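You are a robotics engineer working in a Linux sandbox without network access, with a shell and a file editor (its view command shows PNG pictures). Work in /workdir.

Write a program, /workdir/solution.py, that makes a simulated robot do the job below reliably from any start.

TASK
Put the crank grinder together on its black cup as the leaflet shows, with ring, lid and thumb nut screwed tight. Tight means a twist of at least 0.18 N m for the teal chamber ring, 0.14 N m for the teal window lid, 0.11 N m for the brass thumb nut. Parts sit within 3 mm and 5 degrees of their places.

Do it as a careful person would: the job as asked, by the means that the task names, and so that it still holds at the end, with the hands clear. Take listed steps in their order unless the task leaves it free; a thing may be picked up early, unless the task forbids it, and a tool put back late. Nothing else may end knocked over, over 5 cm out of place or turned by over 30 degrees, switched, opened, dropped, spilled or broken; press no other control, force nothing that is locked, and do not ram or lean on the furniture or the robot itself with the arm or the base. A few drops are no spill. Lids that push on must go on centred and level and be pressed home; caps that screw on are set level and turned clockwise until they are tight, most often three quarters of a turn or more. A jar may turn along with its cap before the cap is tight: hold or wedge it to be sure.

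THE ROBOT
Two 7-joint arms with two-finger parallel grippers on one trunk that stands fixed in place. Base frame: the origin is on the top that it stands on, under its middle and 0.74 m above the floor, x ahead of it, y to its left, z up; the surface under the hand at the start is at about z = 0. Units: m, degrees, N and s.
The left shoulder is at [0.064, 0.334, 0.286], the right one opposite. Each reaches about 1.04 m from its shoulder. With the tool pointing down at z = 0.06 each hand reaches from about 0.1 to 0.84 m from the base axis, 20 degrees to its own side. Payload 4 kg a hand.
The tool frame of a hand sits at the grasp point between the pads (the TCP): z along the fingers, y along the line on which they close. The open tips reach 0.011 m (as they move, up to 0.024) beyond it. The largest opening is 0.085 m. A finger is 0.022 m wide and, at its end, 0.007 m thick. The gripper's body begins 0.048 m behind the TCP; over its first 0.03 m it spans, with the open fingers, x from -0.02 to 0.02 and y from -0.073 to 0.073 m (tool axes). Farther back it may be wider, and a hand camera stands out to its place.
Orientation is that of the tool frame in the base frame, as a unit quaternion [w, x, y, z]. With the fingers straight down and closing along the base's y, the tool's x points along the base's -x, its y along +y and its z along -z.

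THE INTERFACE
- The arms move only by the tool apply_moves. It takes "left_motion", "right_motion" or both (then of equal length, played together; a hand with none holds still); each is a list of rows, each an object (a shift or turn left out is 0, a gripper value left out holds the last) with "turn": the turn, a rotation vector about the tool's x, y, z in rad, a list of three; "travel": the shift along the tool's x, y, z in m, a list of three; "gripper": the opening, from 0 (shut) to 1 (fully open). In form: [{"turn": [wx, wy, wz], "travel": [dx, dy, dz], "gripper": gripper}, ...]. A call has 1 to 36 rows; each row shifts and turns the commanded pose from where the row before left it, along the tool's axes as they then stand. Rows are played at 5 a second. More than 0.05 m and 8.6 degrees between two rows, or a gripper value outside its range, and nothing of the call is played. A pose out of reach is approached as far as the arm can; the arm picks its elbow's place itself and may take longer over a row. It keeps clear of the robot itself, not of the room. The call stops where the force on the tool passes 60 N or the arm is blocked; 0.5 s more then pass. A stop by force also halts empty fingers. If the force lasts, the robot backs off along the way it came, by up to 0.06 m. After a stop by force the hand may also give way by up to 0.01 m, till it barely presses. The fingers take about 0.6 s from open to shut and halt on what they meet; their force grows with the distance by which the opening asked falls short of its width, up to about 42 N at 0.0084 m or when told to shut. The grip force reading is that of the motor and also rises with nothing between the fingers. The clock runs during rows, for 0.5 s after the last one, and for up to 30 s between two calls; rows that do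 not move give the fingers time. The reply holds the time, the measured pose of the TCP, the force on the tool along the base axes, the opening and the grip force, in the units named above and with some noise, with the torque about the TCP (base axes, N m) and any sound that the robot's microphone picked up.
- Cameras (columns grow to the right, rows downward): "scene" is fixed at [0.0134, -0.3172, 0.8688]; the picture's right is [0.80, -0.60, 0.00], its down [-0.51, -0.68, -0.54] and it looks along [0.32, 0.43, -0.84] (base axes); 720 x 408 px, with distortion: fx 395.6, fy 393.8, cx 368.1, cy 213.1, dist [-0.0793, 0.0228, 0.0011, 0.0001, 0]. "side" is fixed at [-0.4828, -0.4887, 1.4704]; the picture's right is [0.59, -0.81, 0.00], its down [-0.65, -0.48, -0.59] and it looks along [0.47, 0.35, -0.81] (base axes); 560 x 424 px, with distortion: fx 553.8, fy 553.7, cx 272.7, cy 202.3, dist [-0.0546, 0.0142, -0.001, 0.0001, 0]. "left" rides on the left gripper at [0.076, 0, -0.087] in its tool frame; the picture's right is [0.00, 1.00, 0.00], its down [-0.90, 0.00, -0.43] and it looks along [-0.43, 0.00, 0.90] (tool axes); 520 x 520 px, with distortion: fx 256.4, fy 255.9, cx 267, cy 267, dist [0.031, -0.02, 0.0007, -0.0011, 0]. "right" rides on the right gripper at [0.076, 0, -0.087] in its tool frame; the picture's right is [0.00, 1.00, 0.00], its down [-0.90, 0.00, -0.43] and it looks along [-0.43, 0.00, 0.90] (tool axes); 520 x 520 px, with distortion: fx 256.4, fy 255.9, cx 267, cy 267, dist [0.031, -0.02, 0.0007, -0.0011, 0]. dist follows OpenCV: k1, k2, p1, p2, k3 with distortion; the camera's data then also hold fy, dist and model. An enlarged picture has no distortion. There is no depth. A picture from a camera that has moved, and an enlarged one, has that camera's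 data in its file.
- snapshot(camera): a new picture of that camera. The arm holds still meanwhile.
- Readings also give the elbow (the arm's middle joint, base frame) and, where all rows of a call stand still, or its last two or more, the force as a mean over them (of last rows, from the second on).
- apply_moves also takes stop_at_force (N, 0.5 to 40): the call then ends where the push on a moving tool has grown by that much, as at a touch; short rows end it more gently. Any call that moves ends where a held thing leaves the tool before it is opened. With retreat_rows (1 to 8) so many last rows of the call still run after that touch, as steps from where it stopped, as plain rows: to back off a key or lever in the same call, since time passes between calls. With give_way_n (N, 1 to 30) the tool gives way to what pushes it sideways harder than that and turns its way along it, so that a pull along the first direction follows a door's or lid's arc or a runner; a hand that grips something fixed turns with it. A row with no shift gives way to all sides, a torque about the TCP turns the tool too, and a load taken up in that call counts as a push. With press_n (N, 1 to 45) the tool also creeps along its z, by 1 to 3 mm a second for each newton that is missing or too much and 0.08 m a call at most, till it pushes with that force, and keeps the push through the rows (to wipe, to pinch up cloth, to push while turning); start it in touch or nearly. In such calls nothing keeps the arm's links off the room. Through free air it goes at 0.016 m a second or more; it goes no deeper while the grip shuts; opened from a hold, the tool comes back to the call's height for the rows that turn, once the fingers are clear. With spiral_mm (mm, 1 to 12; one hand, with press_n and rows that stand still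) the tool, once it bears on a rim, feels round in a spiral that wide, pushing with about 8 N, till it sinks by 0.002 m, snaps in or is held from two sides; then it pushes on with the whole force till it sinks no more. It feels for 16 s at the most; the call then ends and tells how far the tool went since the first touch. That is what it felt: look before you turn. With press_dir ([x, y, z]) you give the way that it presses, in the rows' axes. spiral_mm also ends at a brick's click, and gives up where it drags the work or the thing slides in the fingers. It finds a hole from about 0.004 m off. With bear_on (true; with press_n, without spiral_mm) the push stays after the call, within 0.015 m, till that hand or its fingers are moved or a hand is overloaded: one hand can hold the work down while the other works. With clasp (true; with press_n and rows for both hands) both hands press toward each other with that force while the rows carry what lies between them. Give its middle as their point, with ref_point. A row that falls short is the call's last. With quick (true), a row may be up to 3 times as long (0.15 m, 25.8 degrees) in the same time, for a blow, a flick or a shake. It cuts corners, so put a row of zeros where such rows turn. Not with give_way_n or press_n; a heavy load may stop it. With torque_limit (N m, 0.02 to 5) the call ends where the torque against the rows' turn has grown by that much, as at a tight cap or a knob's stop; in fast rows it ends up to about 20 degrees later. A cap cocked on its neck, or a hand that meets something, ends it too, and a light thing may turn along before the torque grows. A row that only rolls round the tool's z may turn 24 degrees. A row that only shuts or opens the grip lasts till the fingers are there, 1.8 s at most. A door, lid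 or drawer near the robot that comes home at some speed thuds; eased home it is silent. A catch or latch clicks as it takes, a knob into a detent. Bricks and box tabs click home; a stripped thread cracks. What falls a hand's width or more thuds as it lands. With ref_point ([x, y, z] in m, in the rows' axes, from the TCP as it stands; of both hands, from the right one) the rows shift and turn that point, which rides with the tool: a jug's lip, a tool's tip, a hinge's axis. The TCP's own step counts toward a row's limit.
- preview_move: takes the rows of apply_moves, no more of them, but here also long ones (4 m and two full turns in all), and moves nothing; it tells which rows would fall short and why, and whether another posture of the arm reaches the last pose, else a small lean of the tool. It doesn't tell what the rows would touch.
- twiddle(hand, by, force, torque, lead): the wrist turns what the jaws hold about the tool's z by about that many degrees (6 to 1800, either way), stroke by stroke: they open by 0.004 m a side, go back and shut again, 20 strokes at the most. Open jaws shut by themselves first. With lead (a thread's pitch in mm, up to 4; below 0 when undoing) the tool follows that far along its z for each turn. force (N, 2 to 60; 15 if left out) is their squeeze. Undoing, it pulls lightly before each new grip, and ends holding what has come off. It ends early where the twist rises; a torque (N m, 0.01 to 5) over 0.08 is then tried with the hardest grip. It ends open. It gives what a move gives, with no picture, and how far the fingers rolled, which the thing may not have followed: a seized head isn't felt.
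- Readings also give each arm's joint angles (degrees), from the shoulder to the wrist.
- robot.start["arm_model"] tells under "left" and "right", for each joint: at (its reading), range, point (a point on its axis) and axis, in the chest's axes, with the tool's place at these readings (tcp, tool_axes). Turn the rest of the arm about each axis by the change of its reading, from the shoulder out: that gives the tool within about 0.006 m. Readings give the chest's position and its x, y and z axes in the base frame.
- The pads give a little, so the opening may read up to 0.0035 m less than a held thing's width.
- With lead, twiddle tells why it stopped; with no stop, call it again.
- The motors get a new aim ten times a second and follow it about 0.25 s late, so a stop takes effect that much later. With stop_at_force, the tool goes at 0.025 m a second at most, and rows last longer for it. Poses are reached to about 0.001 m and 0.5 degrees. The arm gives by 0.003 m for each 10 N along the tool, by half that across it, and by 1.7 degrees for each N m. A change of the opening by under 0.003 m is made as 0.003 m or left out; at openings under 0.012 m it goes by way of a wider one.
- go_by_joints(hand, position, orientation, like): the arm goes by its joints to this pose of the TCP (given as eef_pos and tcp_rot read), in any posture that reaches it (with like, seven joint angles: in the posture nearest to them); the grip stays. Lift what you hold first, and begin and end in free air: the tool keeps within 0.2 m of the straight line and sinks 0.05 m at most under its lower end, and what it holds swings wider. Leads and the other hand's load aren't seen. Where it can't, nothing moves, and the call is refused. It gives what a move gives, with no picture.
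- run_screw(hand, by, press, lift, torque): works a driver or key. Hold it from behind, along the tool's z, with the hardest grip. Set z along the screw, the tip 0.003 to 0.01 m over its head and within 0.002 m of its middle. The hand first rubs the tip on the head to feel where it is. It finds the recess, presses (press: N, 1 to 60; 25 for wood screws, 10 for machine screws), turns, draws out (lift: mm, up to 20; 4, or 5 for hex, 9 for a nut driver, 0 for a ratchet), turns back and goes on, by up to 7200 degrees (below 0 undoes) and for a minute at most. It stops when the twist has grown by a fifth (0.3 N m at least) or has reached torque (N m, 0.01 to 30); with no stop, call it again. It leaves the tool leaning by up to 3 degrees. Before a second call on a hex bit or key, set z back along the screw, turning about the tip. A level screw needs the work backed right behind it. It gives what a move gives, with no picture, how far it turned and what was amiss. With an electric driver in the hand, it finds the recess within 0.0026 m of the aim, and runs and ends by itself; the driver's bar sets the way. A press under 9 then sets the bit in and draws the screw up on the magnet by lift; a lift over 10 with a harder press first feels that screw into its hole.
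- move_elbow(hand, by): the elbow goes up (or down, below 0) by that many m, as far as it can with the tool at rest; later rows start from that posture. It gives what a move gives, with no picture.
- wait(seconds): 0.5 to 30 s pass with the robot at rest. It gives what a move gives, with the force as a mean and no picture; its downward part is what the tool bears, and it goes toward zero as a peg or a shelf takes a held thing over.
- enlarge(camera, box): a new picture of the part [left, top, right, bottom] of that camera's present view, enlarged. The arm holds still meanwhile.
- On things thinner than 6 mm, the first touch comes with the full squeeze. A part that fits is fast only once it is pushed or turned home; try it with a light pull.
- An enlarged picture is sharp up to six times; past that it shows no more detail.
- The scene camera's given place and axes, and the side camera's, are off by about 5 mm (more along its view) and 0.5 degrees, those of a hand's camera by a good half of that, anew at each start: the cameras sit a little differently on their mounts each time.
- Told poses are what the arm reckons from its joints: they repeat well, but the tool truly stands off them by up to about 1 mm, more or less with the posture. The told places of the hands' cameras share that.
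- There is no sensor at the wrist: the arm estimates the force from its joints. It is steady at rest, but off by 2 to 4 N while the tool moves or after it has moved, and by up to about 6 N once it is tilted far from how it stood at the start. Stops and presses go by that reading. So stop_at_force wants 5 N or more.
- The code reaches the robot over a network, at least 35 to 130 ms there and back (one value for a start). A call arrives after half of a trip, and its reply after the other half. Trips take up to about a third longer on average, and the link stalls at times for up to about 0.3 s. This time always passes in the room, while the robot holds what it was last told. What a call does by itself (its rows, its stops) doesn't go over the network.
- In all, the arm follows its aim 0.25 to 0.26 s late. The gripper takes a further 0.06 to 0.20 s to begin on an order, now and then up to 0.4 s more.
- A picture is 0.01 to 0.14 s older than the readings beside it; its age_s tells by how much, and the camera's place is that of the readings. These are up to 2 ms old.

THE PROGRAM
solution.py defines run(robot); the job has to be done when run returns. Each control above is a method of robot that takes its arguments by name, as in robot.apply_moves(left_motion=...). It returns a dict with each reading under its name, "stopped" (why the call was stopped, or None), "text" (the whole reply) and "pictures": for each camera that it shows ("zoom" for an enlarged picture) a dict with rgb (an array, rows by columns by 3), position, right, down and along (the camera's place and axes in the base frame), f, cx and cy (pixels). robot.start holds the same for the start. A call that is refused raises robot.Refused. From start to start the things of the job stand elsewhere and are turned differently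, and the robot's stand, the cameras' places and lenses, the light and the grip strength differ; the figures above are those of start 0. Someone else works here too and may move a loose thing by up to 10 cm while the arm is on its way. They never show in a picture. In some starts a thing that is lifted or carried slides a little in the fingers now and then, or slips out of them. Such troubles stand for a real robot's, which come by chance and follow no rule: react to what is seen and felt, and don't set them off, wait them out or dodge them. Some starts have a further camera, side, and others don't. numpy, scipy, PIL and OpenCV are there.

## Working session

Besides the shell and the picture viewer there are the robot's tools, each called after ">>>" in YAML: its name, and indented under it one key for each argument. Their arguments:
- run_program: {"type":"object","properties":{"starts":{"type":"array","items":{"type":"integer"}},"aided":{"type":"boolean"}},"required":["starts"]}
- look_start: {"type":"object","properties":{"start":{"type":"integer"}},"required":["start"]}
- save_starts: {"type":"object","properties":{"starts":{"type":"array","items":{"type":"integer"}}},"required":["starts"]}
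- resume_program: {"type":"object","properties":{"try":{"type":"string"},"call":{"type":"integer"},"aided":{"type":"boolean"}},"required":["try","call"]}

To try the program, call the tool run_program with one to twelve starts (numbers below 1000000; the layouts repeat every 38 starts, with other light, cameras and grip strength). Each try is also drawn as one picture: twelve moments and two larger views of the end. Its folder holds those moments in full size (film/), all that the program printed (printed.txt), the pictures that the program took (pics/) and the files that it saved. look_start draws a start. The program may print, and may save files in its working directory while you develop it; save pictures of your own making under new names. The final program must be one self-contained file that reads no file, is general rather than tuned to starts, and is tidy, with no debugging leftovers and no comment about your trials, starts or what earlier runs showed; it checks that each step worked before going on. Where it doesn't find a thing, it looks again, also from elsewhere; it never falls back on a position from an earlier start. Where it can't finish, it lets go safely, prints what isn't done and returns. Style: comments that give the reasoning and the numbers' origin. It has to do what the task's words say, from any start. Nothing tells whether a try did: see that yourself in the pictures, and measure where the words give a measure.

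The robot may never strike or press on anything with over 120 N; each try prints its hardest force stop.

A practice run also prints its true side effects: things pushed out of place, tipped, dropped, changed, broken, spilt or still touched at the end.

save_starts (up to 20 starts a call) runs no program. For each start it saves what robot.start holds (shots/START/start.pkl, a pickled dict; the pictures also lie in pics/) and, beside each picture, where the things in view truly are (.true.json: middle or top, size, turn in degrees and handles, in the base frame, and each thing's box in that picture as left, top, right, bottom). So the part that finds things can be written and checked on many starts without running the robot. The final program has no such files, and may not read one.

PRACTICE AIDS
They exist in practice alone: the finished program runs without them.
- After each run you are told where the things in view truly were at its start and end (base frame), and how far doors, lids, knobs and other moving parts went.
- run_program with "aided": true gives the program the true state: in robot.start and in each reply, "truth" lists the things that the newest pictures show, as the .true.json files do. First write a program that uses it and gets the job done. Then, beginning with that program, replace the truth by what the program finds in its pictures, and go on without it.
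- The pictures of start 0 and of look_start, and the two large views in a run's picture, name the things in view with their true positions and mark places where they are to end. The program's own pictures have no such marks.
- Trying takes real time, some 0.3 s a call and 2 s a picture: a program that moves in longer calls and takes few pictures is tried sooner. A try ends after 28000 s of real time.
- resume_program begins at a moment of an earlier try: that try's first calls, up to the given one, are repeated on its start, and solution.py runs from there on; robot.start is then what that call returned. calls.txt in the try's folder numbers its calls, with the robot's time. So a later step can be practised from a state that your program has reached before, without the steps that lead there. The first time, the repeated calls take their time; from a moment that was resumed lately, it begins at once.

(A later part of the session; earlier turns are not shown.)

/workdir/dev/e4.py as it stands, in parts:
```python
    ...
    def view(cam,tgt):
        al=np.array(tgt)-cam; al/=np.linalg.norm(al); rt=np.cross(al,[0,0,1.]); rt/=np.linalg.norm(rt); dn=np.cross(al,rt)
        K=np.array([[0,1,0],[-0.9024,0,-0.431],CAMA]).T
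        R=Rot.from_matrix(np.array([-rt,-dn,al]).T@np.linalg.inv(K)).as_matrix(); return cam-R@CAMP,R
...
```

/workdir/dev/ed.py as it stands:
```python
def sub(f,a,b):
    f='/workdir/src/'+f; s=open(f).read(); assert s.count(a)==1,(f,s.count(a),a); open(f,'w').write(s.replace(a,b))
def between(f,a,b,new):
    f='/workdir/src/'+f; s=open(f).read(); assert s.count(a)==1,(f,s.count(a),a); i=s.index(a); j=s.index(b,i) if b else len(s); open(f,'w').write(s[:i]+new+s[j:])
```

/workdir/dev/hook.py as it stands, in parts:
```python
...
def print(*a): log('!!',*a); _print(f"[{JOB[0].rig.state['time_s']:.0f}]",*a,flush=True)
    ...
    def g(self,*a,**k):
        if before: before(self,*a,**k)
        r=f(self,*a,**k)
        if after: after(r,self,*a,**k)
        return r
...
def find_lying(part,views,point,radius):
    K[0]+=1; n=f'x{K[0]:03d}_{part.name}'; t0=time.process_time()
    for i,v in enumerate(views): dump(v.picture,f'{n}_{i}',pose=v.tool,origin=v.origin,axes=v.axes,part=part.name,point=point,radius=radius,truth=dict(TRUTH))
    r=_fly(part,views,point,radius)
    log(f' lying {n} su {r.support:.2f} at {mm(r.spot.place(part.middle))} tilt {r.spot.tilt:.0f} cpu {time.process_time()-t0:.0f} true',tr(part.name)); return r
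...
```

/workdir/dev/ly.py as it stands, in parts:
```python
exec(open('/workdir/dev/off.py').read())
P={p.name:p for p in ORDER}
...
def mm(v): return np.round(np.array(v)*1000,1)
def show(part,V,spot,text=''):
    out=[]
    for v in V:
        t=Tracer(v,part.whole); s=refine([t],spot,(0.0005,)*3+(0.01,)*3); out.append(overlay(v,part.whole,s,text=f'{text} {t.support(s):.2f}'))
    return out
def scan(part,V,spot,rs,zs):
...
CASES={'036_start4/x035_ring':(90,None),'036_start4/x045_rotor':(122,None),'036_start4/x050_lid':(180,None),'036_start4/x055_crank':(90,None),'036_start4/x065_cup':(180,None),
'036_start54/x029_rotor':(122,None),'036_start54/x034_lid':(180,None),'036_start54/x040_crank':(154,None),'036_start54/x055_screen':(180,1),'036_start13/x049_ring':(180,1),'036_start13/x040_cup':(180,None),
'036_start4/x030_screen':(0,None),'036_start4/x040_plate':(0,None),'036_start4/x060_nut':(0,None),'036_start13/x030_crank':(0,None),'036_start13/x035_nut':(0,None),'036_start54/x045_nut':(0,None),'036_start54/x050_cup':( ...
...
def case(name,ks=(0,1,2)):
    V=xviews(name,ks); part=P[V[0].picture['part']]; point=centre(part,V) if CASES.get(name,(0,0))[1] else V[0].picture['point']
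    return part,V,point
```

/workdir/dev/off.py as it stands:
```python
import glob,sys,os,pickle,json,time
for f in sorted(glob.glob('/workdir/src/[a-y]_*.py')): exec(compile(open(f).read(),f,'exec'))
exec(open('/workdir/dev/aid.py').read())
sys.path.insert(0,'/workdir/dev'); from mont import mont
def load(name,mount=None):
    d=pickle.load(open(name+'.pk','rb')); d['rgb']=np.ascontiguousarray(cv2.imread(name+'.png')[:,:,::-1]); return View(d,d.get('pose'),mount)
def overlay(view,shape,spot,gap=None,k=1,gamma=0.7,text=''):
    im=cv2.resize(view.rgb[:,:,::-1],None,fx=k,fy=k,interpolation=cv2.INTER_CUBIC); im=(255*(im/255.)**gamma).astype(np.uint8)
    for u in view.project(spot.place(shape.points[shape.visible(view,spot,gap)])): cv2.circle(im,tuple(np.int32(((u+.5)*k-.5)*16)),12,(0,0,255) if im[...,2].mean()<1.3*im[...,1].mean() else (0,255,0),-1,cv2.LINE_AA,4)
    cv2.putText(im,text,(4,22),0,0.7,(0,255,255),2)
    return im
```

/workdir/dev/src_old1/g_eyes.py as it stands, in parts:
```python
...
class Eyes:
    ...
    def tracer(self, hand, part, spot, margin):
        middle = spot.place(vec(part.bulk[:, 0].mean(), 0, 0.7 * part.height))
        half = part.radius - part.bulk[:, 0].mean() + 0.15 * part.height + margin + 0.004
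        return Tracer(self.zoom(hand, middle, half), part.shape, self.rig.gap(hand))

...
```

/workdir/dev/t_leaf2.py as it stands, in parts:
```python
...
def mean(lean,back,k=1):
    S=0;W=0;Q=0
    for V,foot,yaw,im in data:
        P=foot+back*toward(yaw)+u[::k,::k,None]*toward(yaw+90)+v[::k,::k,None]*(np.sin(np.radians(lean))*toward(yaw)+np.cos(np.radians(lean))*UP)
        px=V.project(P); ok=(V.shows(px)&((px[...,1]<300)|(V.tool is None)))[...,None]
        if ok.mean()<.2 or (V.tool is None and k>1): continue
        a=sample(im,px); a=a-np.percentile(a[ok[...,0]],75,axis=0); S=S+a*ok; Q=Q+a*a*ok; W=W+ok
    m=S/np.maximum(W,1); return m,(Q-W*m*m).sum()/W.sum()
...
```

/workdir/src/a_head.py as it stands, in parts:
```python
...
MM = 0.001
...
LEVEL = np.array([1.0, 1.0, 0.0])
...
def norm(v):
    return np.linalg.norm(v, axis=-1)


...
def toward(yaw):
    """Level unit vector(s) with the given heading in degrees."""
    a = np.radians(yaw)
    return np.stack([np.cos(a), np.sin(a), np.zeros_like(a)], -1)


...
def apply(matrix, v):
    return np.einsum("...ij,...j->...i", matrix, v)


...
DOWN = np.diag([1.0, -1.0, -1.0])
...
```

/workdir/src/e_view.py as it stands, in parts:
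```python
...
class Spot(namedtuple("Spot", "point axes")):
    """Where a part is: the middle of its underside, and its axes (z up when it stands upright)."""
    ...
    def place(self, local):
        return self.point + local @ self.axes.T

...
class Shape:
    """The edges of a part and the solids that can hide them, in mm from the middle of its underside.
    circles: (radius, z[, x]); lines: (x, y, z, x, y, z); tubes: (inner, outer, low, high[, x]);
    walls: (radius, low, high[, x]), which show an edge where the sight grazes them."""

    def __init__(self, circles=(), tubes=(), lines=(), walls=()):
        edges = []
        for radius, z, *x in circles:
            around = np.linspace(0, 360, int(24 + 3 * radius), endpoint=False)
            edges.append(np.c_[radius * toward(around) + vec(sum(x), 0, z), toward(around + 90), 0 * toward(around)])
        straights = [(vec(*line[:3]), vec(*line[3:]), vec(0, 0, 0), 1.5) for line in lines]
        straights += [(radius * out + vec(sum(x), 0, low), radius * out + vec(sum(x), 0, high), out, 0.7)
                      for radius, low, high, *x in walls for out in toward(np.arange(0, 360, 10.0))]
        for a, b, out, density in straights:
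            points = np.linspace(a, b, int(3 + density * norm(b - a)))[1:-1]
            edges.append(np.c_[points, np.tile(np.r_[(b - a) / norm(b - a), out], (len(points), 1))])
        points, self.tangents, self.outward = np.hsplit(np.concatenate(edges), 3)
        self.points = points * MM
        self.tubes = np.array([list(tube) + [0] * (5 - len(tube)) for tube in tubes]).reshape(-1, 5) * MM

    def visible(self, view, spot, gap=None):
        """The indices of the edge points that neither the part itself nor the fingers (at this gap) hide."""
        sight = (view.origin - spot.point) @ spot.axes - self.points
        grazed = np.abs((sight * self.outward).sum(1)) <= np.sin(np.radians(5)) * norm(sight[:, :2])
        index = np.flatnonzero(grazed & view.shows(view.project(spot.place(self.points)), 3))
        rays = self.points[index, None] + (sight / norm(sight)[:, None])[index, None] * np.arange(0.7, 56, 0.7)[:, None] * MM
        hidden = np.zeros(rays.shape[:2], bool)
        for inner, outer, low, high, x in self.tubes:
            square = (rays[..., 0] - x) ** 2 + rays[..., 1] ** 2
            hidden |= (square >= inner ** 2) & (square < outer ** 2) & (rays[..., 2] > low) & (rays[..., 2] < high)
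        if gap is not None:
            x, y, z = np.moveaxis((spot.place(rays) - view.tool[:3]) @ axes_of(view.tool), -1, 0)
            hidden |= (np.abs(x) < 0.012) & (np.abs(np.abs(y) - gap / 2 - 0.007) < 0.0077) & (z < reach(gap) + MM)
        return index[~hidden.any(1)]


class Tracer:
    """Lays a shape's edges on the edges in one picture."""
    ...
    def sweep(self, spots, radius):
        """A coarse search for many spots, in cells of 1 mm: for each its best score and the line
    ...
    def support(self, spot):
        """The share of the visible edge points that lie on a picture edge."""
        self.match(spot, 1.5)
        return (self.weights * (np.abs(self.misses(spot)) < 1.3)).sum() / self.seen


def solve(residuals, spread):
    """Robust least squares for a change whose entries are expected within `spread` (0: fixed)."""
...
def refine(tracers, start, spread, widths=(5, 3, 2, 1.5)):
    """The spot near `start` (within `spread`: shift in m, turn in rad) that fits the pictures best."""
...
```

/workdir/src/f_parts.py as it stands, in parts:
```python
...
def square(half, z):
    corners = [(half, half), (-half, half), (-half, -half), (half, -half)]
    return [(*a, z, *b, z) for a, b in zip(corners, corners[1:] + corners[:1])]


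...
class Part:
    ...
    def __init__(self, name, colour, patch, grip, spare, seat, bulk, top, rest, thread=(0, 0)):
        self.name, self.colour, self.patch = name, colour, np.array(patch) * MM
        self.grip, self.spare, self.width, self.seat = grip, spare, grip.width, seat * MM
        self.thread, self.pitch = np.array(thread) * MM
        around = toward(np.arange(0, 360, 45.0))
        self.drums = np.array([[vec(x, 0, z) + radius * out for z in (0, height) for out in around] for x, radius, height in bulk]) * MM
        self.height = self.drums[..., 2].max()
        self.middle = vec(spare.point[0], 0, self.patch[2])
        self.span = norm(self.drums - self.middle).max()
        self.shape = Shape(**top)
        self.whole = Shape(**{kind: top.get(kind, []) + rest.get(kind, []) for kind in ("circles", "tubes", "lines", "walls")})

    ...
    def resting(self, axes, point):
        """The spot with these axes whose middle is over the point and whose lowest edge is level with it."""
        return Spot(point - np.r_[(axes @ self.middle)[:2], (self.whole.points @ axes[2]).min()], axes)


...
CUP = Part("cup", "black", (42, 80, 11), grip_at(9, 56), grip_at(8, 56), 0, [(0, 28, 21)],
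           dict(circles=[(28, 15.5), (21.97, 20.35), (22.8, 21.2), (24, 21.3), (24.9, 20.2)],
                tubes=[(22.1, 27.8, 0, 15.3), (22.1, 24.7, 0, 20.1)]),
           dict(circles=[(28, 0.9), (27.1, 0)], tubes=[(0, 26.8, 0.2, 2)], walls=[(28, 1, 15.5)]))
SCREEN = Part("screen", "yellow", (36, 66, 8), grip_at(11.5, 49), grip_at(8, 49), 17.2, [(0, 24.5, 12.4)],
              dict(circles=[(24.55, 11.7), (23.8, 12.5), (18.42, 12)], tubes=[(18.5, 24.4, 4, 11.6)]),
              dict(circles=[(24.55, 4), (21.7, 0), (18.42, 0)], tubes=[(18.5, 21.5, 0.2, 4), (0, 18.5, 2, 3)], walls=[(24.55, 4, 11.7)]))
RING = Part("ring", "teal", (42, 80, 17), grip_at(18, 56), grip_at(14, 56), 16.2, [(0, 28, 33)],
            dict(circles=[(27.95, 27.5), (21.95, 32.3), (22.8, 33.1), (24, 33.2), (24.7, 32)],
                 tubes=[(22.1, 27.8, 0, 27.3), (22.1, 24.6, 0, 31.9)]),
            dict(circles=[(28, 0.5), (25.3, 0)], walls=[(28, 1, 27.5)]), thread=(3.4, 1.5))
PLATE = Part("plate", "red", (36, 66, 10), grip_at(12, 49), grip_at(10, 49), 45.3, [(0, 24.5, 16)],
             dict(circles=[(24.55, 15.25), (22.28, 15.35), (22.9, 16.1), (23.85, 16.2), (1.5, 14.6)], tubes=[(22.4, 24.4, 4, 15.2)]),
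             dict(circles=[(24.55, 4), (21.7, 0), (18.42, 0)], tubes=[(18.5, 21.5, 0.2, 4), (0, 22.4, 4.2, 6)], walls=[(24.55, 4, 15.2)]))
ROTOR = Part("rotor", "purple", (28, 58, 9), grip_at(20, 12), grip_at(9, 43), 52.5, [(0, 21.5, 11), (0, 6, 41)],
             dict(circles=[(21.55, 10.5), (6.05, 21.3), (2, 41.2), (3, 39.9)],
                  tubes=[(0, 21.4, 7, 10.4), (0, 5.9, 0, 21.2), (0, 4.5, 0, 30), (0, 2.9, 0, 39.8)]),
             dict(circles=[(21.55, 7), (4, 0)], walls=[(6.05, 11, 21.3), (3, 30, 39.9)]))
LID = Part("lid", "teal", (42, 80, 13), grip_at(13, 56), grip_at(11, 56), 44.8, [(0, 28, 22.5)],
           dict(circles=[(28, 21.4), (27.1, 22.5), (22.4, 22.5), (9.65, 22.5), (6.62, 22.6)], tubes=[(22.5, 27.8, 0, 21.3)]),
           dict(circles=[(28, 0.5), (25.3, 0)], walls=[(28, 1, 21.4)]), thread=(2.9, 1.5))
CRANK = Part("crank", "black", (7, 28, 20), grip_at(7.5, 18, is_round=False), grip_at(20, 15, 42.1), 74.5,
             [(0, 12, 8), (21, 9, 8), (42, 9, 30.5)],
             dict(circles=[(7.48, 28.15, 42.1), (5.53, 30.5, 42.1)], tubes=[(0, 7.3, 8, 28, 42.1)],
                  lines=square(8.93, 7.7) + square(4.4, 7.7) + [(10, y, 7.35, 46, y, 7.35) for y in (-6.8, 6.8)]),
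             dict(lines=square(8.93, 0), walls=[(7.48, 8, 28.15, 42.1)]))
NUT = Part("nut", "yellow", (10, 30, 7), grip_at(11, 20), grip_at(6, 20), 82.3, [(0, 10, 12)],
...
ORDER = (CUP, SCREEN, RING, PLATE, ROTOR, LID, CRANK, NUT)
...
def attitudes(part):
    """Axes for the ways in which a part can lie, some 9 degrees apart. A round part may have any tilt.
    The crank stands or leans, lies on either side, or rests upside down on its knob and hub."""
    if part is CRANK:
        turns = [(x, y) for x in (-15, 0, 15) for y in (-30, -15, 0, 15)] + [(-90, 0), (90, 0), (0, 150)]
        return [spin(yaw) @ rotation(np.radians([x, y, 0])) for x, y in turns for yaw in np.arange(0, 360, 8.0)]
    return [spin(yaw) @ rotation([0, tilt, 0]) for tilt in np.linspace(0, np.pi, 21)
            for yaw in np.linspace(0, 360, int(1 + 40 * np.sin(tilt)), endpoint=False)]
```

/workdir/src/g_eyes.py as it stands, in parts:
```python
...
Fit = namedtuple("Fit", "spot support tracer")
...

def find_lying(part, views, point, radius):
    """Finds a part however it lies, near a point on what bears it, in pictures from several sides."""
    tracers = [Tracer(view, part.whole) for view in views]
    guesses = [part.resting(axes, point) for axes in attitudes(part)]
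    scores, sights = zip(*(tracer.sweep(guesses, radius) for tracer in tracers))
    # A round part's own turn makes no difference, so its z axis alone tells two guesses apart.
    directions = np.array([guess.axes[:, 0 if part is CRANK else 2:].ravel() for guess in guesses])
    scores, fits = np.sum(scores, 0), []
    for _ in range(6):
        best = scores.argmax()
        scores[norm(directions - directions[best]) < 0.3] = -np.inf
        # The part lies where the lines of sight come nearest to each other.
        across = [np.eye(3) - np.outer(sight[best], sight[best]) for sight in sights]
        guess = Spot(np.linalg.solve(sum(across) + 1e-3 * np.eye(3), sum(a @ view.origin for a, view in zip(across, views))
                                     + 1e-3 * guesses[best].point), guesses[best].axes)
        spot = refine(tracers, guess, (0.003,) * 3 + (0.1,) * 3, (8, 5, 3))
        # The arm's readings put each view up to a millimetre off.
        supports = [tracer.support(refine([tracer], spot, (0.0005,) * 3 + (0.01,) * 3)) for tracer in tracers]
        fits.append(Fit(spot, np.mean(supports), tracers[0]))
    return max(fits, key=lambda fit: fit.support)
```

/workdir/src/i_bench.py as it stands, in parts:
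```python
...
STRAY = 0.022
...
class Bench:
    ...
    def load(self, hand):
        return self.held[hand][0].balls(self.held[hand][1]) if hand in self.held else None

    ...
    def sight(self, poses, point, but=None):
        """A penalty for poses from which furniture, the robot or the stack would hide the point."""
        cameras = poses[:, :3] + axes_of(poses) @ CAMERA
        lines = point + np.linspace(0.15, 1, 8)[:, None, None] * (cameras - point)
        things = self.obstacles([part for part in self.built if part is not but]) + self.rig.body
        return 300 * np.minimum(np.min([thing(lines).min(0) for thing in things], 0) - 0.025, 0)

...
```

View /tmp/m.png

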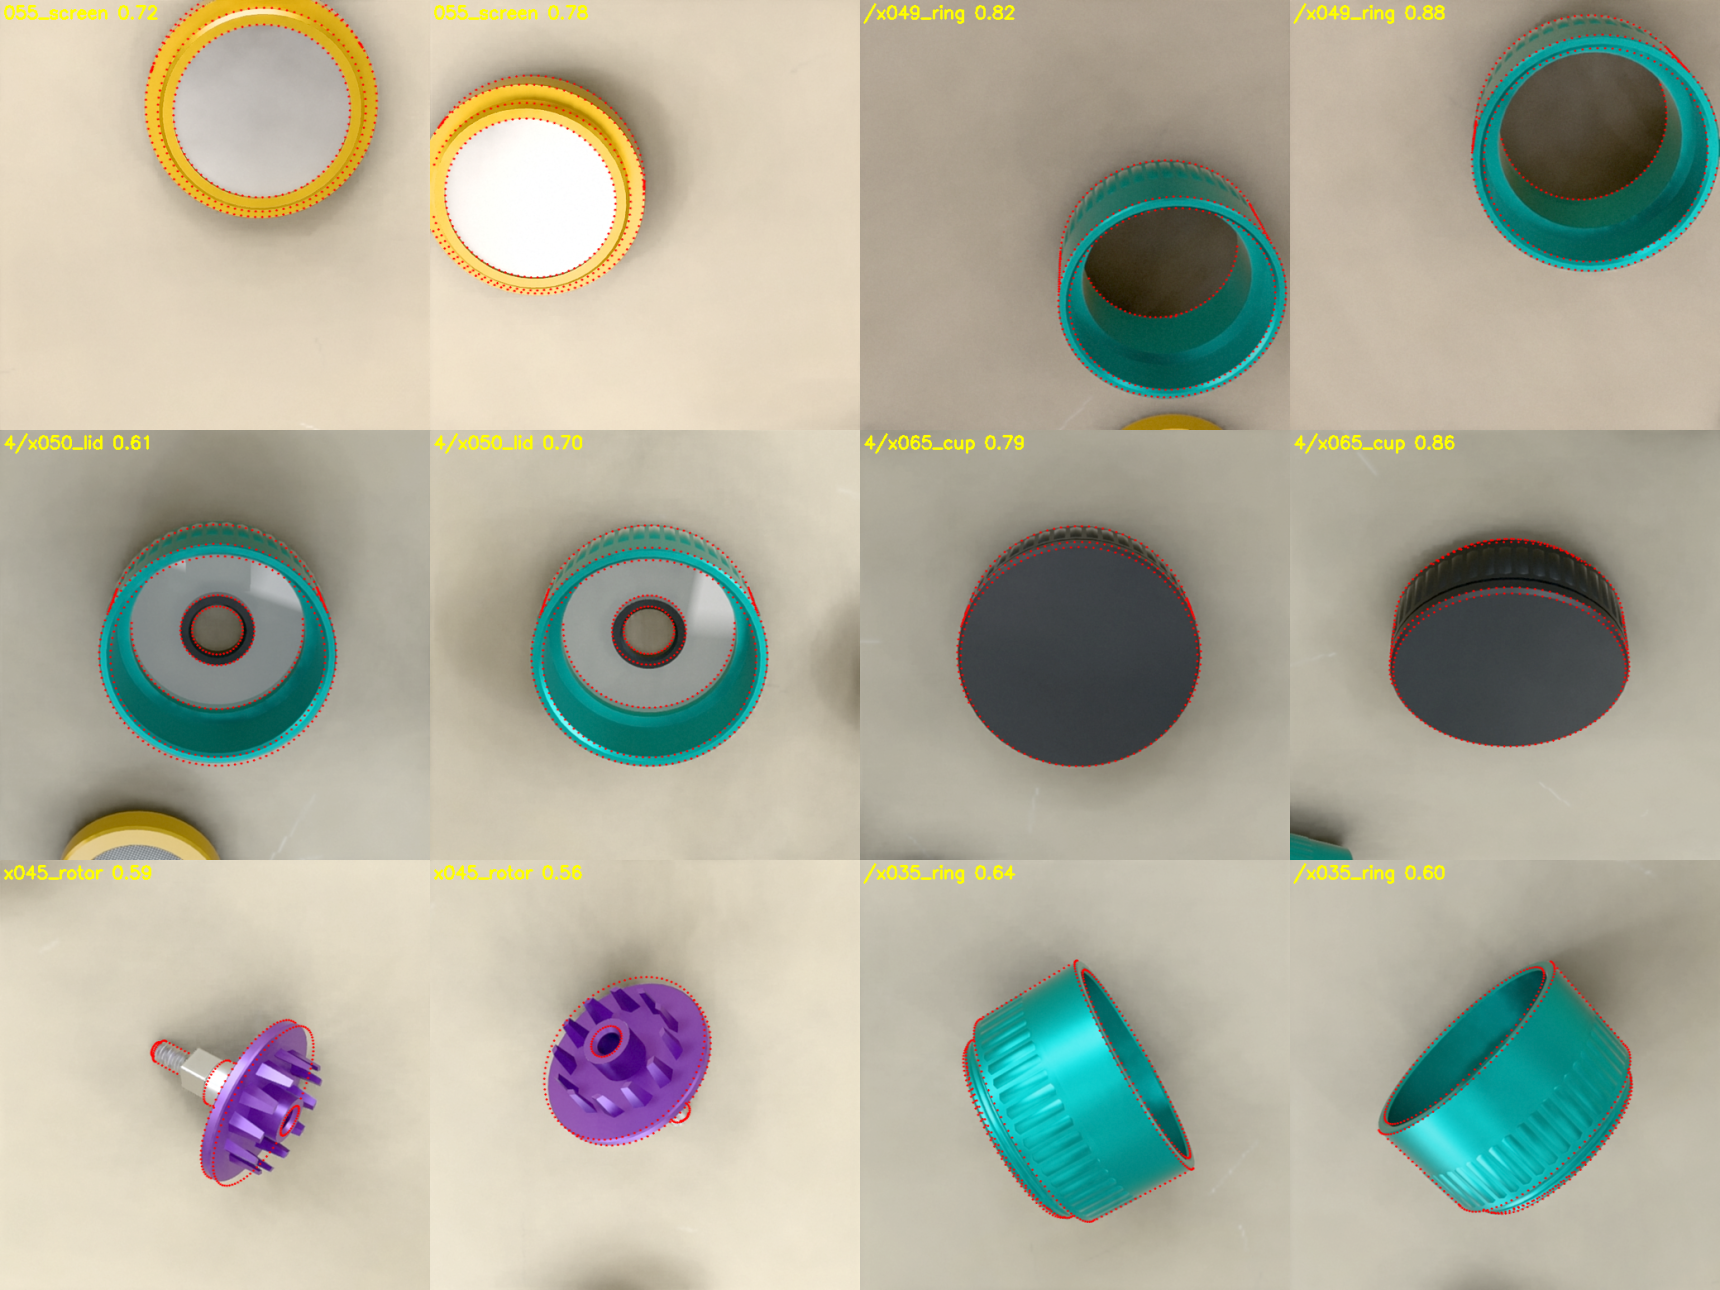

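```bash
cd /workdir; cat > /tmp/e.py <<'E'
import sys; sys.path.insert(0,'/workdir/dev')
from ed import *
sub('e_view.py','''    circles: (radius, z[, x]); lines: (x, y, z, x, y, z); tubes: (inner, outer, low, high[, x]);
    walls: (radius, low, high[, x]), which show an edge where the sight grazes them."""

    def __init__(self, circles=(), tubes=(), lines=(), walls=()):''','''    circles: (radius, z[, x]); lines: (x, y, z, x, y, z); walls: (radius, low, high[, x]), which show
    an edge where the sight grazes them; tubes: (inner, outer, low, high[, x]); bars: middle and half size."""

    def __init__(self, circles=(), lines=(), walls=(), tubes=(), bars=()):''')
sub('e_view.py',''').reshape(-1, 5) * MM
''',''').reshape(-1, 5) * MM
        self.bars = np.array(bars).reshape(-1, 2, 3) * MM
''')
sub('e_view.py','''        if gap is not None:
            x, y, z = np.moveaxis''','''        for middle, half in self.bars:
            hidden |= (np.abs(rays - middle) < half).all(-1)
        if gap is not None:
            x, y, z = np.moveaxis''')
sub('f_parts.py','for kind in ("circles", "tubes", "lines", "walls")})','for kind in {**top, **rest}})')
sub('f_parts.py','dict(circles=[(28, 0.9), (27.1, 0)], tubes=[(0, 26.8, 0.2, 2)], walls=[(28, 1, 15.5)]))','dict(circles=[(27.9, 1)], tubes=[(0, 26.8, 0.2, 2)], walls=[(28, 1, 15.5)]))')
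sub('f_parts.py','dict(circles=[(24.55, 4), (21.7, 0), (18.42, 0)], tubes=[(18.5, 21.5, 0.2, 4), (0, 18.5, 2, 3)], walls=[(24.55, 4, 11.7)]))',
 'dict(circles=[(24.55, 4.3), (21.5, 0.5), (18.42, 0.8)], tubes=[(18.6, 21.3, 0.6, 4)], walls=[(24.55, 4.3, 11.7)]))')
sub('f_parts.py','''tubes=[(22.1, 27.8, 0, 27.3), (22.1, 24.6, 0, 31.9)]),
            dict(circles=[(28, 0.5), (25.3, 0)], walls''','''tubes=[(22.1, 27.8, 12.5, 27.3), (22.1, 24.6, 12.5, 31.9)]),
            dict(circles=[(27.85, 0.3), (25.4, 0.3), (21.9, 12.3)], tubes=[(25.6, 27.7, 0.4, 12.5)], walls''')
sub('f_parts.py','''tubes=[(22.5, 27.8, 0, 21.3)]),
           dict(circles=[(28, 0.5), (25.3, 0)], walls''','''tubes=[(25.6, 27.7, 0.4, 21.3)]),
           dict(circles=[(27.85, 0.3), (25.4, 0.3)], walls''')
sub('f_parts.py','tubes=[(0, 21.4, 7, 10.4),','tubes=[(0, 21.4, 9, 10.4),')
sub('f_parts.py','dict(circles=[(21.55, 7), (4, 0)], walls','dict(circles=[(21.55, 8.7), (6, 0), (3, 0)], walls')
sub('f_parts.py','dict(lines=square(8.93, 0), walls=[(7.48, 8, 28.15, 42.1)]))','''dict(lines=square(8.93, 0) + square(4.4, 0) + [(10, y, 0.3, 49, y, 0.3) for y in (-6.8, 6.8)]
                  + [(49, -6.8, z, 49, 6.8, z) for z in (0.3, 7.35)]
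                  + [(x, side * y, 0, x, side * y, 7.5) for x, y in ((-8.93, 8.93), (8.93, 8.93), (49, 6.8)) for side in (-1, 1)],
                  walls=[(7.48, 8, 28.15, 42.1)], bars=[(0, 0, 3.85, 8.8, 8.8, 3.7), (28, 0, 3.85, 20.8, 6.7, 3.4)]))''')
sub('f_parts.py','[(-90, 0), (90, 0), (0, 150)]','[(-90, 0), (90, 0), (0, 154)]')
E
python3 /tmp/e.py; cat > /tmp/t.py <<'E'
exec(open('/workdir/dev/ly.py').read())
ims=[]
for name in ('036_start54/x055_screen','036_start4/x050_lid','036_start4/x045_rotor','036_start54/x029_rotor','036_start4/x055_crank','036_start54/x040_crank'):
    part,V,point=case(name); fit=find_lying(part,V,point,0.012)
    print(name,round(fit.support,2),round(fit.spot.tilt),mm(fit.spot.point))
    if part is not CRANK: print('  ',scan(part,V,fit.spot,np.arange(1.5,29.5,.1),np.arange(-2,part.height/MM+2,.25)))
    if part in (CRANK,ROTOR): ims+=[i[110:410,110:410] for i in show(part,V,fit.spot,name[-10:])]
d=pickle.load(open('/workdir/runs/034_start65/v095_plate.pk','rb')); v=load('/workdir/runs/034_start65/v095_plate',d['mount'])
fit=find_lying(PLATE,[v],np.array(d['truth']['plate']['centre'])*LEVEL,0.012); print('plate',fit.support,fit.spot.tilt,mm(fit.spot.point),d['truth']['plate']['centre'])
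spot=refine([Tracer(v,PLATE.whole)],Spot(np.r_[fit.spot.point[:2],0.0162],DOWN),(0.002,0.002,0,0,0,0))
print(scan(PLATE,[v],spot,np.arange(1.5,29.5,.1),np.arange(-2,18,.25))); ims[5]=show(PLATE,[v],spot)[0]
cv2.imwrite('/tmp/m.png',np.vstack([np.hstack([cv2.resize(i,(400,400),interpolation=cv2.INTER_AREA) for i in ims[k:k+4]]) for k in range(0,12,4)]))
E
python3 /tmp/t.py
```

```text
036_start54/x055_screen 0.82 179 [ 384.7 -168.2   11.9]
   (18.5,1.0):0.39 (18.4,0.8):0.39 (18.5,0.8):0.39 (18.4,0.5):0.39 (20.6,0.2):0.35 (24.6,4.0):0.35 (21.5,0.8):0.33 (19.4,3.5):0.28 (21.1,7.0):0.27
036_start4/x050_lid 0.73 180 [218.9  -5.9  23. ]
   (27.8,1.0):0.39 (27.7,0.8):0.39 (27.6,0.8):0.39 (27.5,0.5):0.39 (9.5,20.8):0.39 (6.6,22.8):0.38 (6.9,20.8):0.38 (22.7,20.5):0.36 (25.4,0.2):0.36
036_start4/x045_rotor 0.75 122 [206.1  71.7  23.8]
   (2.7,0.8):0.36 (6.1,0.0):0.36 (3.8,0.0):0.34 (21.6,8.5):0.32 (1.8,-0.8):0.31 (1.5,16.8):0.29 (3.9,2.8):0.28 (21.7,10.5):0.28 (4.8,-1.8):0.27
036_start54/x029_rotor 0.78 123 [376.9  42.5  24. ]
   (2.8,1.0):0.36 (6.0,0.0):0.36 (3.8,-0.2):0.33 (21.1,8.2):0.33 (21.6,8.5):0.32 (1.5,-1.5):0.31 (21.8,10.2):0.29 (1.5,24.0):0.29 (6.3,2.2):0.28
036_start4/x055_crank 0.31 150 [328.4  27.1  44. ]
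036_start54/x040_crank 0.71 26 [337.2 147.9   3.5]
plate 0.7463364 178.90941048466334 [222.4  -8.5  17. ] [0.223, -0.009, 0.008]
(24.7,3.8):0.39 (20.6,0.0):0.37 (21.4,0.5):0.35 (21.7,2.2):0.31 (18.5,-0.2):0.31 (24.4,16.2):0.29 (19.1,5.5):0.29 (24.8,13.2):0.29 (21.0,5.8):0.28
```

```bash
cd /workdir; cat >> dev/ly.py <<'E'
def knob(V):
    A=np.zeros((3,3)); b=np.zeros(3)
    for v in V:
        m=(v.rgb.max(-1)<70).astype(np.uint8); m[380:]=0; n,L,st,c=cv2.connectedComponentsWithStats(m); k=1+np.argmin([norm(c[i]-260)+1e3*(st[i,4]<150) for i in range(1,n)])
        d=v.axes@np.r_[(c[k]-v.middle)/v.focal,1]; d/=norm(d); a=np.eye(3)-np.outer(d,d); A+=a; b+=a@v.origin
    return np.linalg.solve(A,b)*LEVEL
_case=case
def case(name,ks=(0,1,2)):
    part,V,point=_case(name,ks)
    return part,V,knob(V) if part is CRANK else point
E
cat > /tmp/t.py <<'E'
exec(open('/workdir/dev/ly.py').read())
rng=np.random.default_rng(1); half=int(sys.argv[1])
for name in list(CASES)[half::2]:
    part,V,point=case(name); point=point+0.012*toward(rng.uniform(0,360)); t0=time.time(); fit=find_lying(part,V,point,STRAY); s=f'{name[9:]} true {CASES[name][0]}: {fit.support:.2f} tilt {fit.spot.tilt:.0f} ({time.time()-t0:.0f}s)'
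    for other in ORDER:
        if other is not part and other.colour==part.colour:
            try: f=find_lying(other,V,point,STRAY); s+=f' | {other.name} {f.support:.2f} t{f.spot.tilt:.0f} z{(f.spot.place(other.whole.points)[:,2].min())*1000:.0f}'
            except Trouble as t: s+=f' | {other.name} {t}'
    print(s,flush=True)
E
export OMP_NUM_THREADS=1; (python3 /tmp/t.py 0 > /tmp/a.txt 2>&1 & python3 /tmp/t.py 1 > /tmp/b.txt 2>&1; wait); cat /tmp/a.txt /tmp/b.txt
```

```text
4/x035_ring true 90: 0.65 tilt 90 (6s) | lid 0.36 t100 z1
4/x050_lid true 180: 0.74 tilt 180 (5s) | ring 0.60 t179 z-11
4/x065_cup true 180: 0.85 tilt 180 (5s) | crank 0.19 t31 z-43
54/x034_lid true 180: 0.75 tilt 179 (6s) | ring 0.61 t179 z-12
54/x055_screen true 180: 0.82 tilt 180 (4s) | nut 0.31 t65 z-13
13/x040_cup true 180: 0.86 tilt 179 (5s) | crank 0.22 t14 z-37
4/x040_plate true 0: 0.60 tilt 8 (6s)
13/x030_crank true 0: 0.86 tilt 4 (16s) | cup 0.31 t119 z-34
54/x045_nut true 0: 0.81 tilt 0 (2s) | screen 0.11 t90 z-23
54/x060_ring true 0: 0.56 tilt 6 (7s) | lid 0.47 t179 z6
4/x045_rotor true 122: 0.77 tilt 122 (4s)
4/x055_crank true 90: 0.77 tilt 91 (15s) | cup 0.28 t157 z14
54/x029_rotor true 122: 0.78 tilt 123 (4s)
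54/x040_crank true 154: 0.69 tilt 28 (17s) | cup 0.26 t106 z-23
13/x049_ring true 180: 0.88 tilt 180 (5s) | lid 0.44 t173 z8
4/x030_screen true 0: 0.82 tilt 1 (5s) | nut 0.55 t134 z7
4/x060_nut true 0: 0.83 tilt 1 (2s) | screen 0.07 t107 z-11
13/x035_nut true 0: 0.83 tilt 1 (2s) | screen 0.16 t81 z-17
54/x050_cup true 0: 0.85 tilt 0 (4s) | crank 0.42 t30 z-30
54/x065_plate true 0: 0.85 tilt 4 (5s)
```

```bash
cd /workdir; cat > /tmp/t.py <<'E'
exec(open('/workdir/dev/ly.py').read())
ims=[]
for name in ('036_start54/x040_crank','036_start4/x040_plate','036_start54/x060_ring'):
    part,views,point=case(name); radius=STRAY
    tracers = [Tracer(view, part.whole) for view in views]
    guesses = [part.resting(axes, point) for axes in attitudes(part)]
    scores, sights = zip(*(tracer.sweep(guesses, radius) for tracer in tracers))
    directions = np.array([guess.axes[:, 0 if part is CRANK else 2:].ravel() for guess in guesses])
    scores=np.sum(scores,0)
    for k in range(6):
        best = scores.argmax(); sc=scores[best]
        scores[norm(directions - directions[best]) < 0.3] = -np.inf
        across = [np.eye(3) - np.outer(sight[best], sight[best]) for sight in sights]
        guess = Spot(np.linalg.solve(sum(across) + 1e-3 * np.eye(3), sum(a @ view.origin for a, view in zip(across, views)) + 1e-3 * guesses[best].point), guesses[best].axes)
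        spot = refine(tracers, guess, (0.003,) * 3 + (0.1,) * 3, (8, 5, 3))
        su=[tracer.support(refine([tracer], spot, (0.0005,) * 3 + (0.01,) * 3)) for tracer in tracers]
        print(name[-6:],f'{sc:.3f} t{guess.tilt:.0f}->{spot.tilt:.0f} low {guess.place(part.whole.points)[:,2].min()*1000:.0f}->{spot.place(part.whole.points)[:,2].min()*1000:.0f}',np.round(su,2))
        if part is CRANK and k<2: ims+=[i[140:380,140:380] for i in show(part,views,spot)]
cv2.imwrite('/tmp/m.png',np.vstack([np.hstack([cv2.resize(i,(400,400)) for i in ims[k:k+3]]) for k in (0,3)]))
E
python3 /tmp/t.py
```

```text
_crank 0.645 t30->27 low -0->-1 [0.69 0.63 0.79]
_crank 0.635 t34->27 low -3->-1 [0.64 0.48 0.72]
_crank 0.614 t15->22 low 1->0 [0.7  0.65 0.72]
_crank 0.613 t21->23 low -2->-0 [0.66 0.54 0.69]
_crank 0.595 t0->2 low -3->-1 [0.39 0.45 0.59]
_crank 0.595 t34->30 low -4->-2 [0.45 0.45 0.51]
_plate 0.881 t0->0 low -1->-0 [0.89 0.89 0.91]
_plate 0.832 t18->15 low -14->-12 [0.38 0.47 0.42]
_plate 0.827 t18->16 low -13->-11 [0.43 0.44 0.44]
_plate 0.813 t18->15 low -14->-12 [0.49 0.43 0.48]
_plate 0.813 t18->14 low -8->-6 [0.54 0.48 0.48]
_plate 0.808 t171->173 low -4->-2 [0.46 0.53 0.47]
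0_ring 0.847 t0->0 low -1->-0 [0.72 0.78 0.79]
0_ring 0.758 t180->179 low -7->-6 [0.57 0.6  0.61]
0_ring 0.740 t18->17 low -12->-11 [0.42 0.45 0.42]
0_ring 0.737 t18->16 low -12->-9 [0.41 0.41 0.44]
0_ring 0.731 t18->17 low -11->-9 [0.43 0.4  0.39]
0_ring 0.728 t18->17 low -12->-10 [0.43 0.4  0.41]
```

View /tmp/m.png

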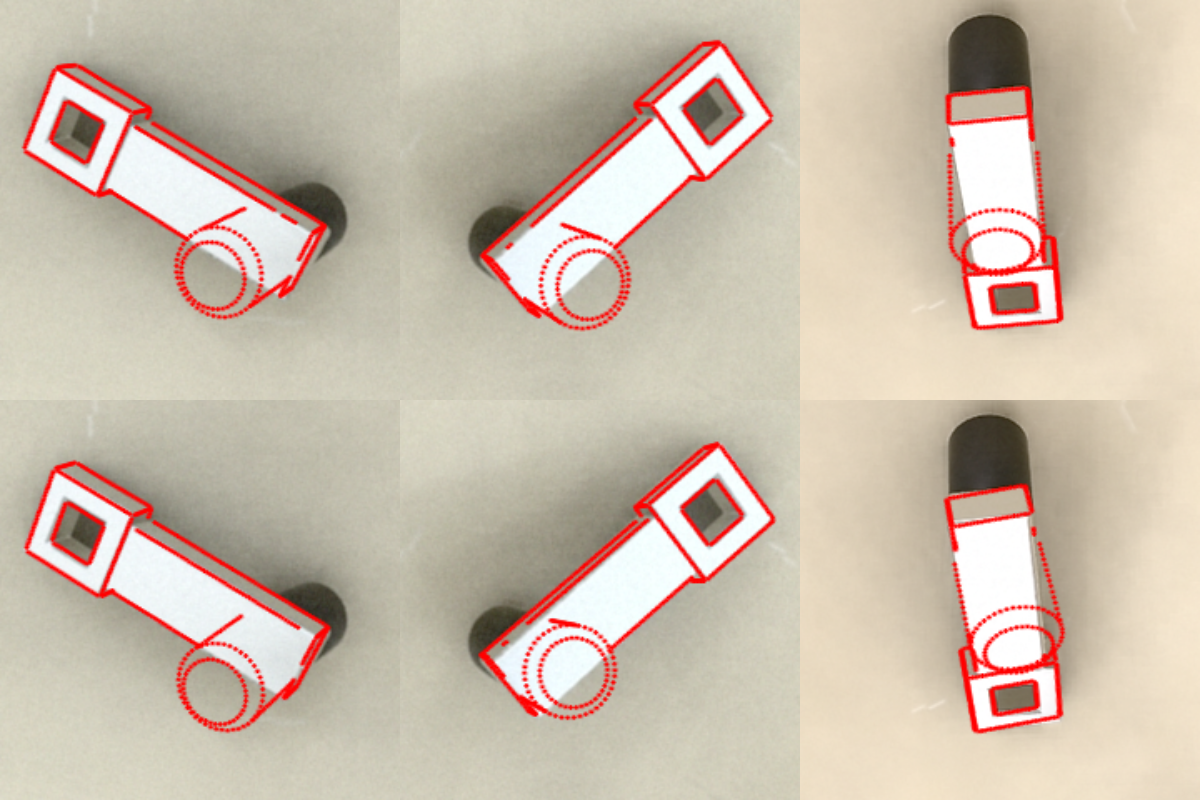

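```bash
cd /workdir; sed -i 's/(0, 154)\]/(0, -154)]/' src/f_parts.py; cat > /tmp/t.py <<'E'
exec(open('/workdir/dev/ly.py').read())
for name in ('036_start4/x040_plate','036_start54/x060_ring'):
  for a in (0,90,200):
    part,views,point=case(name); radius=STRAY; true=point.copy(); point=point+0.014*toward(a)
    tracers = [Tracer(view, part.whole) for view in views]
    guesses = [part.resting(axes, point) for axes in attitudes(part)]
    scores, sights = zip(*(tracer.sweep(guesses, radius) for tracer in tracers))
    directions = np.array([guess.axes[:, 0 if part is CRANK else 2:].ravel() for guess in guesses])
    scores=np.sum(scores,0)
    for k in range(2):
        best = scores.argmax(); sc=scores[best]
        scores[norm(directions - directions[best]) < 0.3] = -np.inf
        across = [np.eye(3) - np.outer(sight[best], sight[best]) for sight in sights]
        guess = Spot(np.linalg.solve(sum(across) + 1e-3 * np.eye(3), sum(a @ view.origin for a, view in zip(across, views)) + 1e-3 * guesses[best].point), guesses[best].axes)
        spot = refine(tracers, guess, (0.003,) * 3 + (0.1,) * 3, (8, 5, 3))
        su=[tracer.support(refine([tracer], spot, (0.0005,) * 3 + (0.01,) * 3)) for tracer in tracers]
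        print(name[-6:],f'{sc:.3f} t{guess.tilt:.0f}->{spot.tilt:.0f}',mm(guess.point-true),mm(spot.point-true),np.round(su,2))
E
python3 /tmp/t.py
```

```text
_plate 0.860 t0->0 [ 0.2 -0.2 -1.5] [ 0.6 -0.2 -0. ] [0.89 0.89 0.91]
_plate 0.826 t18->14 [ 2.7 -1.2 -2.6] [ 2.4 -1.1 -1.1] [0.51 0.5  0.47]
_plate 0.864 t9->3 [ 0.9  0.9 -0.2] [0.8 0.1 0.2] [0.88 0.88 0.92]
_plate 0.840 t9->9 [-1.1 -3.3 -4.8] [-0.9 -3.1 -3.8] [0.49 0.51 0.47]
_plate 0.871 t9->3 [-0.6  0.2 -0.9] [ 0.2 -0.3  0.1] [0.89 0.88 0.91]
_plate 0.835 t9->5 [ 3.5 -0.8 -3.5] [ 1.9 -0.8 -1.5] [0.66 0.88 0.68]
0_ring 0.812 t9->6 [-7.2 -2.1 -3.8] [-8.3 -2.7 -2.8] [0.49 0.42 0.5 ]
0_ring 0.740 t9->6 [-12.8  -2.6  -1.6] [-11.9  -2.7  -1.5] [0.54 0.45 0.5 ]
0_ring 0.820 t9->7 [-9.2 -1.8 -2.7] [-8.8 -2.7 -2.1] [0.48 0.47 0.44]
0_ring 0.760 t9->8 [-8.9 -7.2 -4.3] [-8.1 -6.5 -3.4] [0.49 0.47 0.44]
0_ring 0.868 t0->0 [-8.8 -2.9 -0.2] [-8.9 -3.1 -0.3] [0.72 0.77 0.79]
0_ring 0.741 t180->179 [-10.3  -3.1  24.7] [-10.   -3.1  24.8] [0.52 0.5  0.5 ]
```

```bash
cd /workdir; cat > /tmp/e.py <<'E'
import sys; sys.path.insert(0,'/workdir/dev')
from ed import *
between('g_eyes.py','def find_lying(',None,'''def sweep(tracers, guesses, radius):
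    """The guesses with their scores, best first, each moved to where its lines of sight cross."""
    scores, sights = (np.array(each) for each in zip(*(tracer.sweep(guesses, radius) for tracer in tracers)))
    across = np.eye(3) - sights[..., None] * sights[..., None, :]
    origins = np.array([tracer.view.origin for tracer in tracers])[:, None]
    # A faint pull toward the guess settles what nearly parallel sights leave open.
    points = np.linalg.solve(across.sum(0) + 0.01 * np.eye(3), (apply(across, origins).sum(0) + 0.01 * np.array([g.point for g in guesses]))[..., None])
    return [Spot(points[index, :, 0], guesses[index].axes) for index in np.argsort(-scores.sum(0))]


def find_lying(part, views, point, radius):
    """Finds a part however it lies, near a point on what bears it, in pictures from several sides."""
    tracers = [Tracer(view, part.whole) for view in views]
    guesses = sweep(tracers, [part.resting(axes, point) for axes in attitudes(part)], radius)
    # A shifted outline is seen from a slightly wrong angle, so the best get a second round in place.
    guesses = sweep(tracers, guesses[:100], 0.004)
    # A round part's own turn makes no difference, so its z axis alone tells two guesses apart.
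    columns, fits = slice(0 if part is CRANK else 2, 3), []
    while guesses and len(fits) < 6:
        spot = refine(tracers, guesses[0], (0.003,) * 3 + (0.1,) * 3, (8, 5, 3))
        guesses = [guess for guess in guesses if np.linalg.norm((guess.axes - guesses[0].axes)[:, columns]) > 0.25]
        # The arm's readings put each view up to a millimetre off.
        support = np.mean([tracer.support(refine([tracer], spot, (0.0005,) * 3 + (0.01,) * 3)) for tracer in tracers])
        sunk = spot.place(part.whole.points)[:, 2].min() < -0.003
        fits.append(Fit(spot, 0.0 if sunk else support, tracers[0]))
    return max(fits, key=lambda fit: fit.support)
''')
sub('g_eyes.py','"""The guesses with their scores, best first, each','"""The guesses, best first, each')
E
python3 /tmp/e.py; cat > /tmp/t.py <<'E'
exec(open('/workdir/dev/ly.py').read())
rng=np.random.default_rng(1); half=int(sys.argv[1])
for name in list(CASES)[half::2]:
    s=f'{name[9:]} true {CASES[name][0]}:'
    for ks in ((0,1,2),(2,3,4)):
        part,V,point=case(name,ks); point=point+0.012*toward(rng.uniform(0,360)); t0=time.time(); fit=find_lying(part,V,point,STRAY); s+=f' {fit.support:.2f} t{fit.spot.tilt:.0f} ({time.time()-t0:.0f}s)'
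    for other in ORDER:
        if other is not part and other.colour==part.colour and other is not CUP:
            try: f=find_lying(other,V,point,STRAY); s+=f' | {other.name} {f.support:.2f} t{f.spot.tilt:.0f} z{(f.spot.place(other.whole.points)[:,2].min())*1000:.0f}'
            except Trouble as t: s+=f' | {other.name} {t}'
    print(s,flush=True)
E
export OMP_NUM_THREADS=1; (python3 /tmp/t.py 0 > /tmp/a.txt 2>&1 & python3 /tmp/t.py 1 > /tmp/b.txt 2>&1; wait); cat /tmp/a.txt /tmp/b.txt
```

```text
4/x035_ring true 90: 0.65 t90 (7s) 0.63 t90 (7s) | lid 0.36 t107 z-1
4/x050_lid true 180: 0.73 t180 (5s) 0.69 t178 (5s) | ring 0.00 t171 z-15
4/x065_cup true 180: 0.85 t180 (5s) 0.85 t180 (6s) | crank 0.00 t13 z-39
54/x034_lid true 180: 0.75 t179 (5s) 0.74 t178 (5s) | ring 0.00 t179 z-12
54/x055_screen true 180: 0.82 t179 (5s) 0.83 t178 (4s) | nut 0.00 t80 z-95
13/x040_cup true 180: 0.88 t180 (5s) 0.72 t177 (5s) | crank 0.00 t87 z-9
4/x040_plate true 0: 0.90 t0 (6s) 0.92 t0 (6s)
13/x030_crank true 0: 0.85 t1 (16s) 0.82 t1 (17s)
54/x045_nut true 0: 0.82 t2 (3s) 0.83 t1 (3s) | screen 0.00 t90 z-20
54/x060_ring true 0: 0.76 t0 (7s) 0.78 t0 (7s) | lid 0.50 t172 z1
4/x045_rotor true 122: 0.76 t122 (4s) 0.78 t124 (4s)
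4/x055_crank true 90: 0.78 t91 (16s) 0.78 t92 (18s)
54/x029_rotor true 122: 0.77 t123 (4s) 0.78 t123 (4s)
54/x040_crank true 154: 0.85 t155 (16s) 0.88 t155 (16s)
13/x049_ring true 180: 0.88 t180 (7s) 0.86 t180 (6s) | lid 0.45 t173 z10
4/x030_screen true 0: 0.82 t0 (5s) 0.84 t0 (5s) | nut 0.00 t108 z-15
4/x060_nut true 0: 0.83 t0 (3s) 0.79 t0 (3s) | screen 0.09 t90 z-2
13/x035_nut true 0: 0.81 t0 (3s) 0.81 t0 (3s) | screen 0.00 t91 z-15
54/x050_cup true 0: 0.86 t0 (5s) 0.59 t172 (6s) | crank 0.00 t1 z-45
54/x065_plate true 0: 0.91 t0 (5s) 0.92 t0 (7s)
```

```bash
cd /workdir; cat > /tmp/t.py <<'E'
exec(open('/workdir/dev/ly.py').read())
rng=np.random.default_rng(1)
part,views,p0=case('036_start54/x050_cup',(2,3,4))
print([mm(v.origin-p0).round() for v in views])
for a in range(0,360,72):
    point=p0+0.012*toward(a)
    tracers = [Tracer(view, part.whole) for view in views]
    guesses = sweep(tracers, [part.resting(axes, point) for axes in attitudes(part)], STRAY)
    guesses = sweep(tracers, guesses[:100], 0.004); s=''
    for g in guesses[:4]:
        spot = refine(tracers, g, (0.003,) * 3 + (0.1,) * 3, (8, 5, 3))
        su = np.mean([tracer.support(refine([tracer], spot, (0.0005,) * 3 + (0.01,) * 3)) for tracer in tracers])
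        s+=f' | t{g.tilt:.0f} {mm(g.point-p0).round()} t{spot.tilt:.0f} {su:.2f}'
    print(s,[k for k,g in enumerate(guesses) if g.tilt<1])
E
python3 /tmp/t.py
```

```text
[array([-39., -66., 201.]), array([-37.,  65., 192.]), array([-38., -66., 201.])]
 | t171 [-2.  1. 27.] t174 0.57 | t171 [-1.  2. 16.] t167 0.72 | t180 [-0.  2. 24.] t175 0.68 | t171 [ 2. -1. 21.] t168 0.64 [20]
 | t162 [ 2.  1. 15.] t159 0.63 | t171 [-2.  1. 29.] t172 0.55 | t162 [ 2.  2. 16.] t166 0.71 | t171 [ 2. -1. 21.] t169 0.64 [21]
 | t162 [ 1.  2. 16.] t160 0.66 | t171 [-1.  1. 18.] t168 0.70 | t162 [ 2.  1. 16.] t161 0.64 | t171 [-2.  1. 30.] t172 0.57 [16]
 | t153 [  2. -10. -13.] t153 0.46 | t171 [-1.  1. 18.] t168 0.71 | t171 [-2.  1. 29.] t171 0.52 | t162 [ 2. -3. 14.] t166 0.56 [25]
 | t153 [  3. -10. -15.] t154 0.49 | t171 [-2.  1. 27.] t175 0.55 | t171 [ 1.  0. 20.] t170 0.65 | t180 [-0.  2. 26.] t176 0.65 [29]
```

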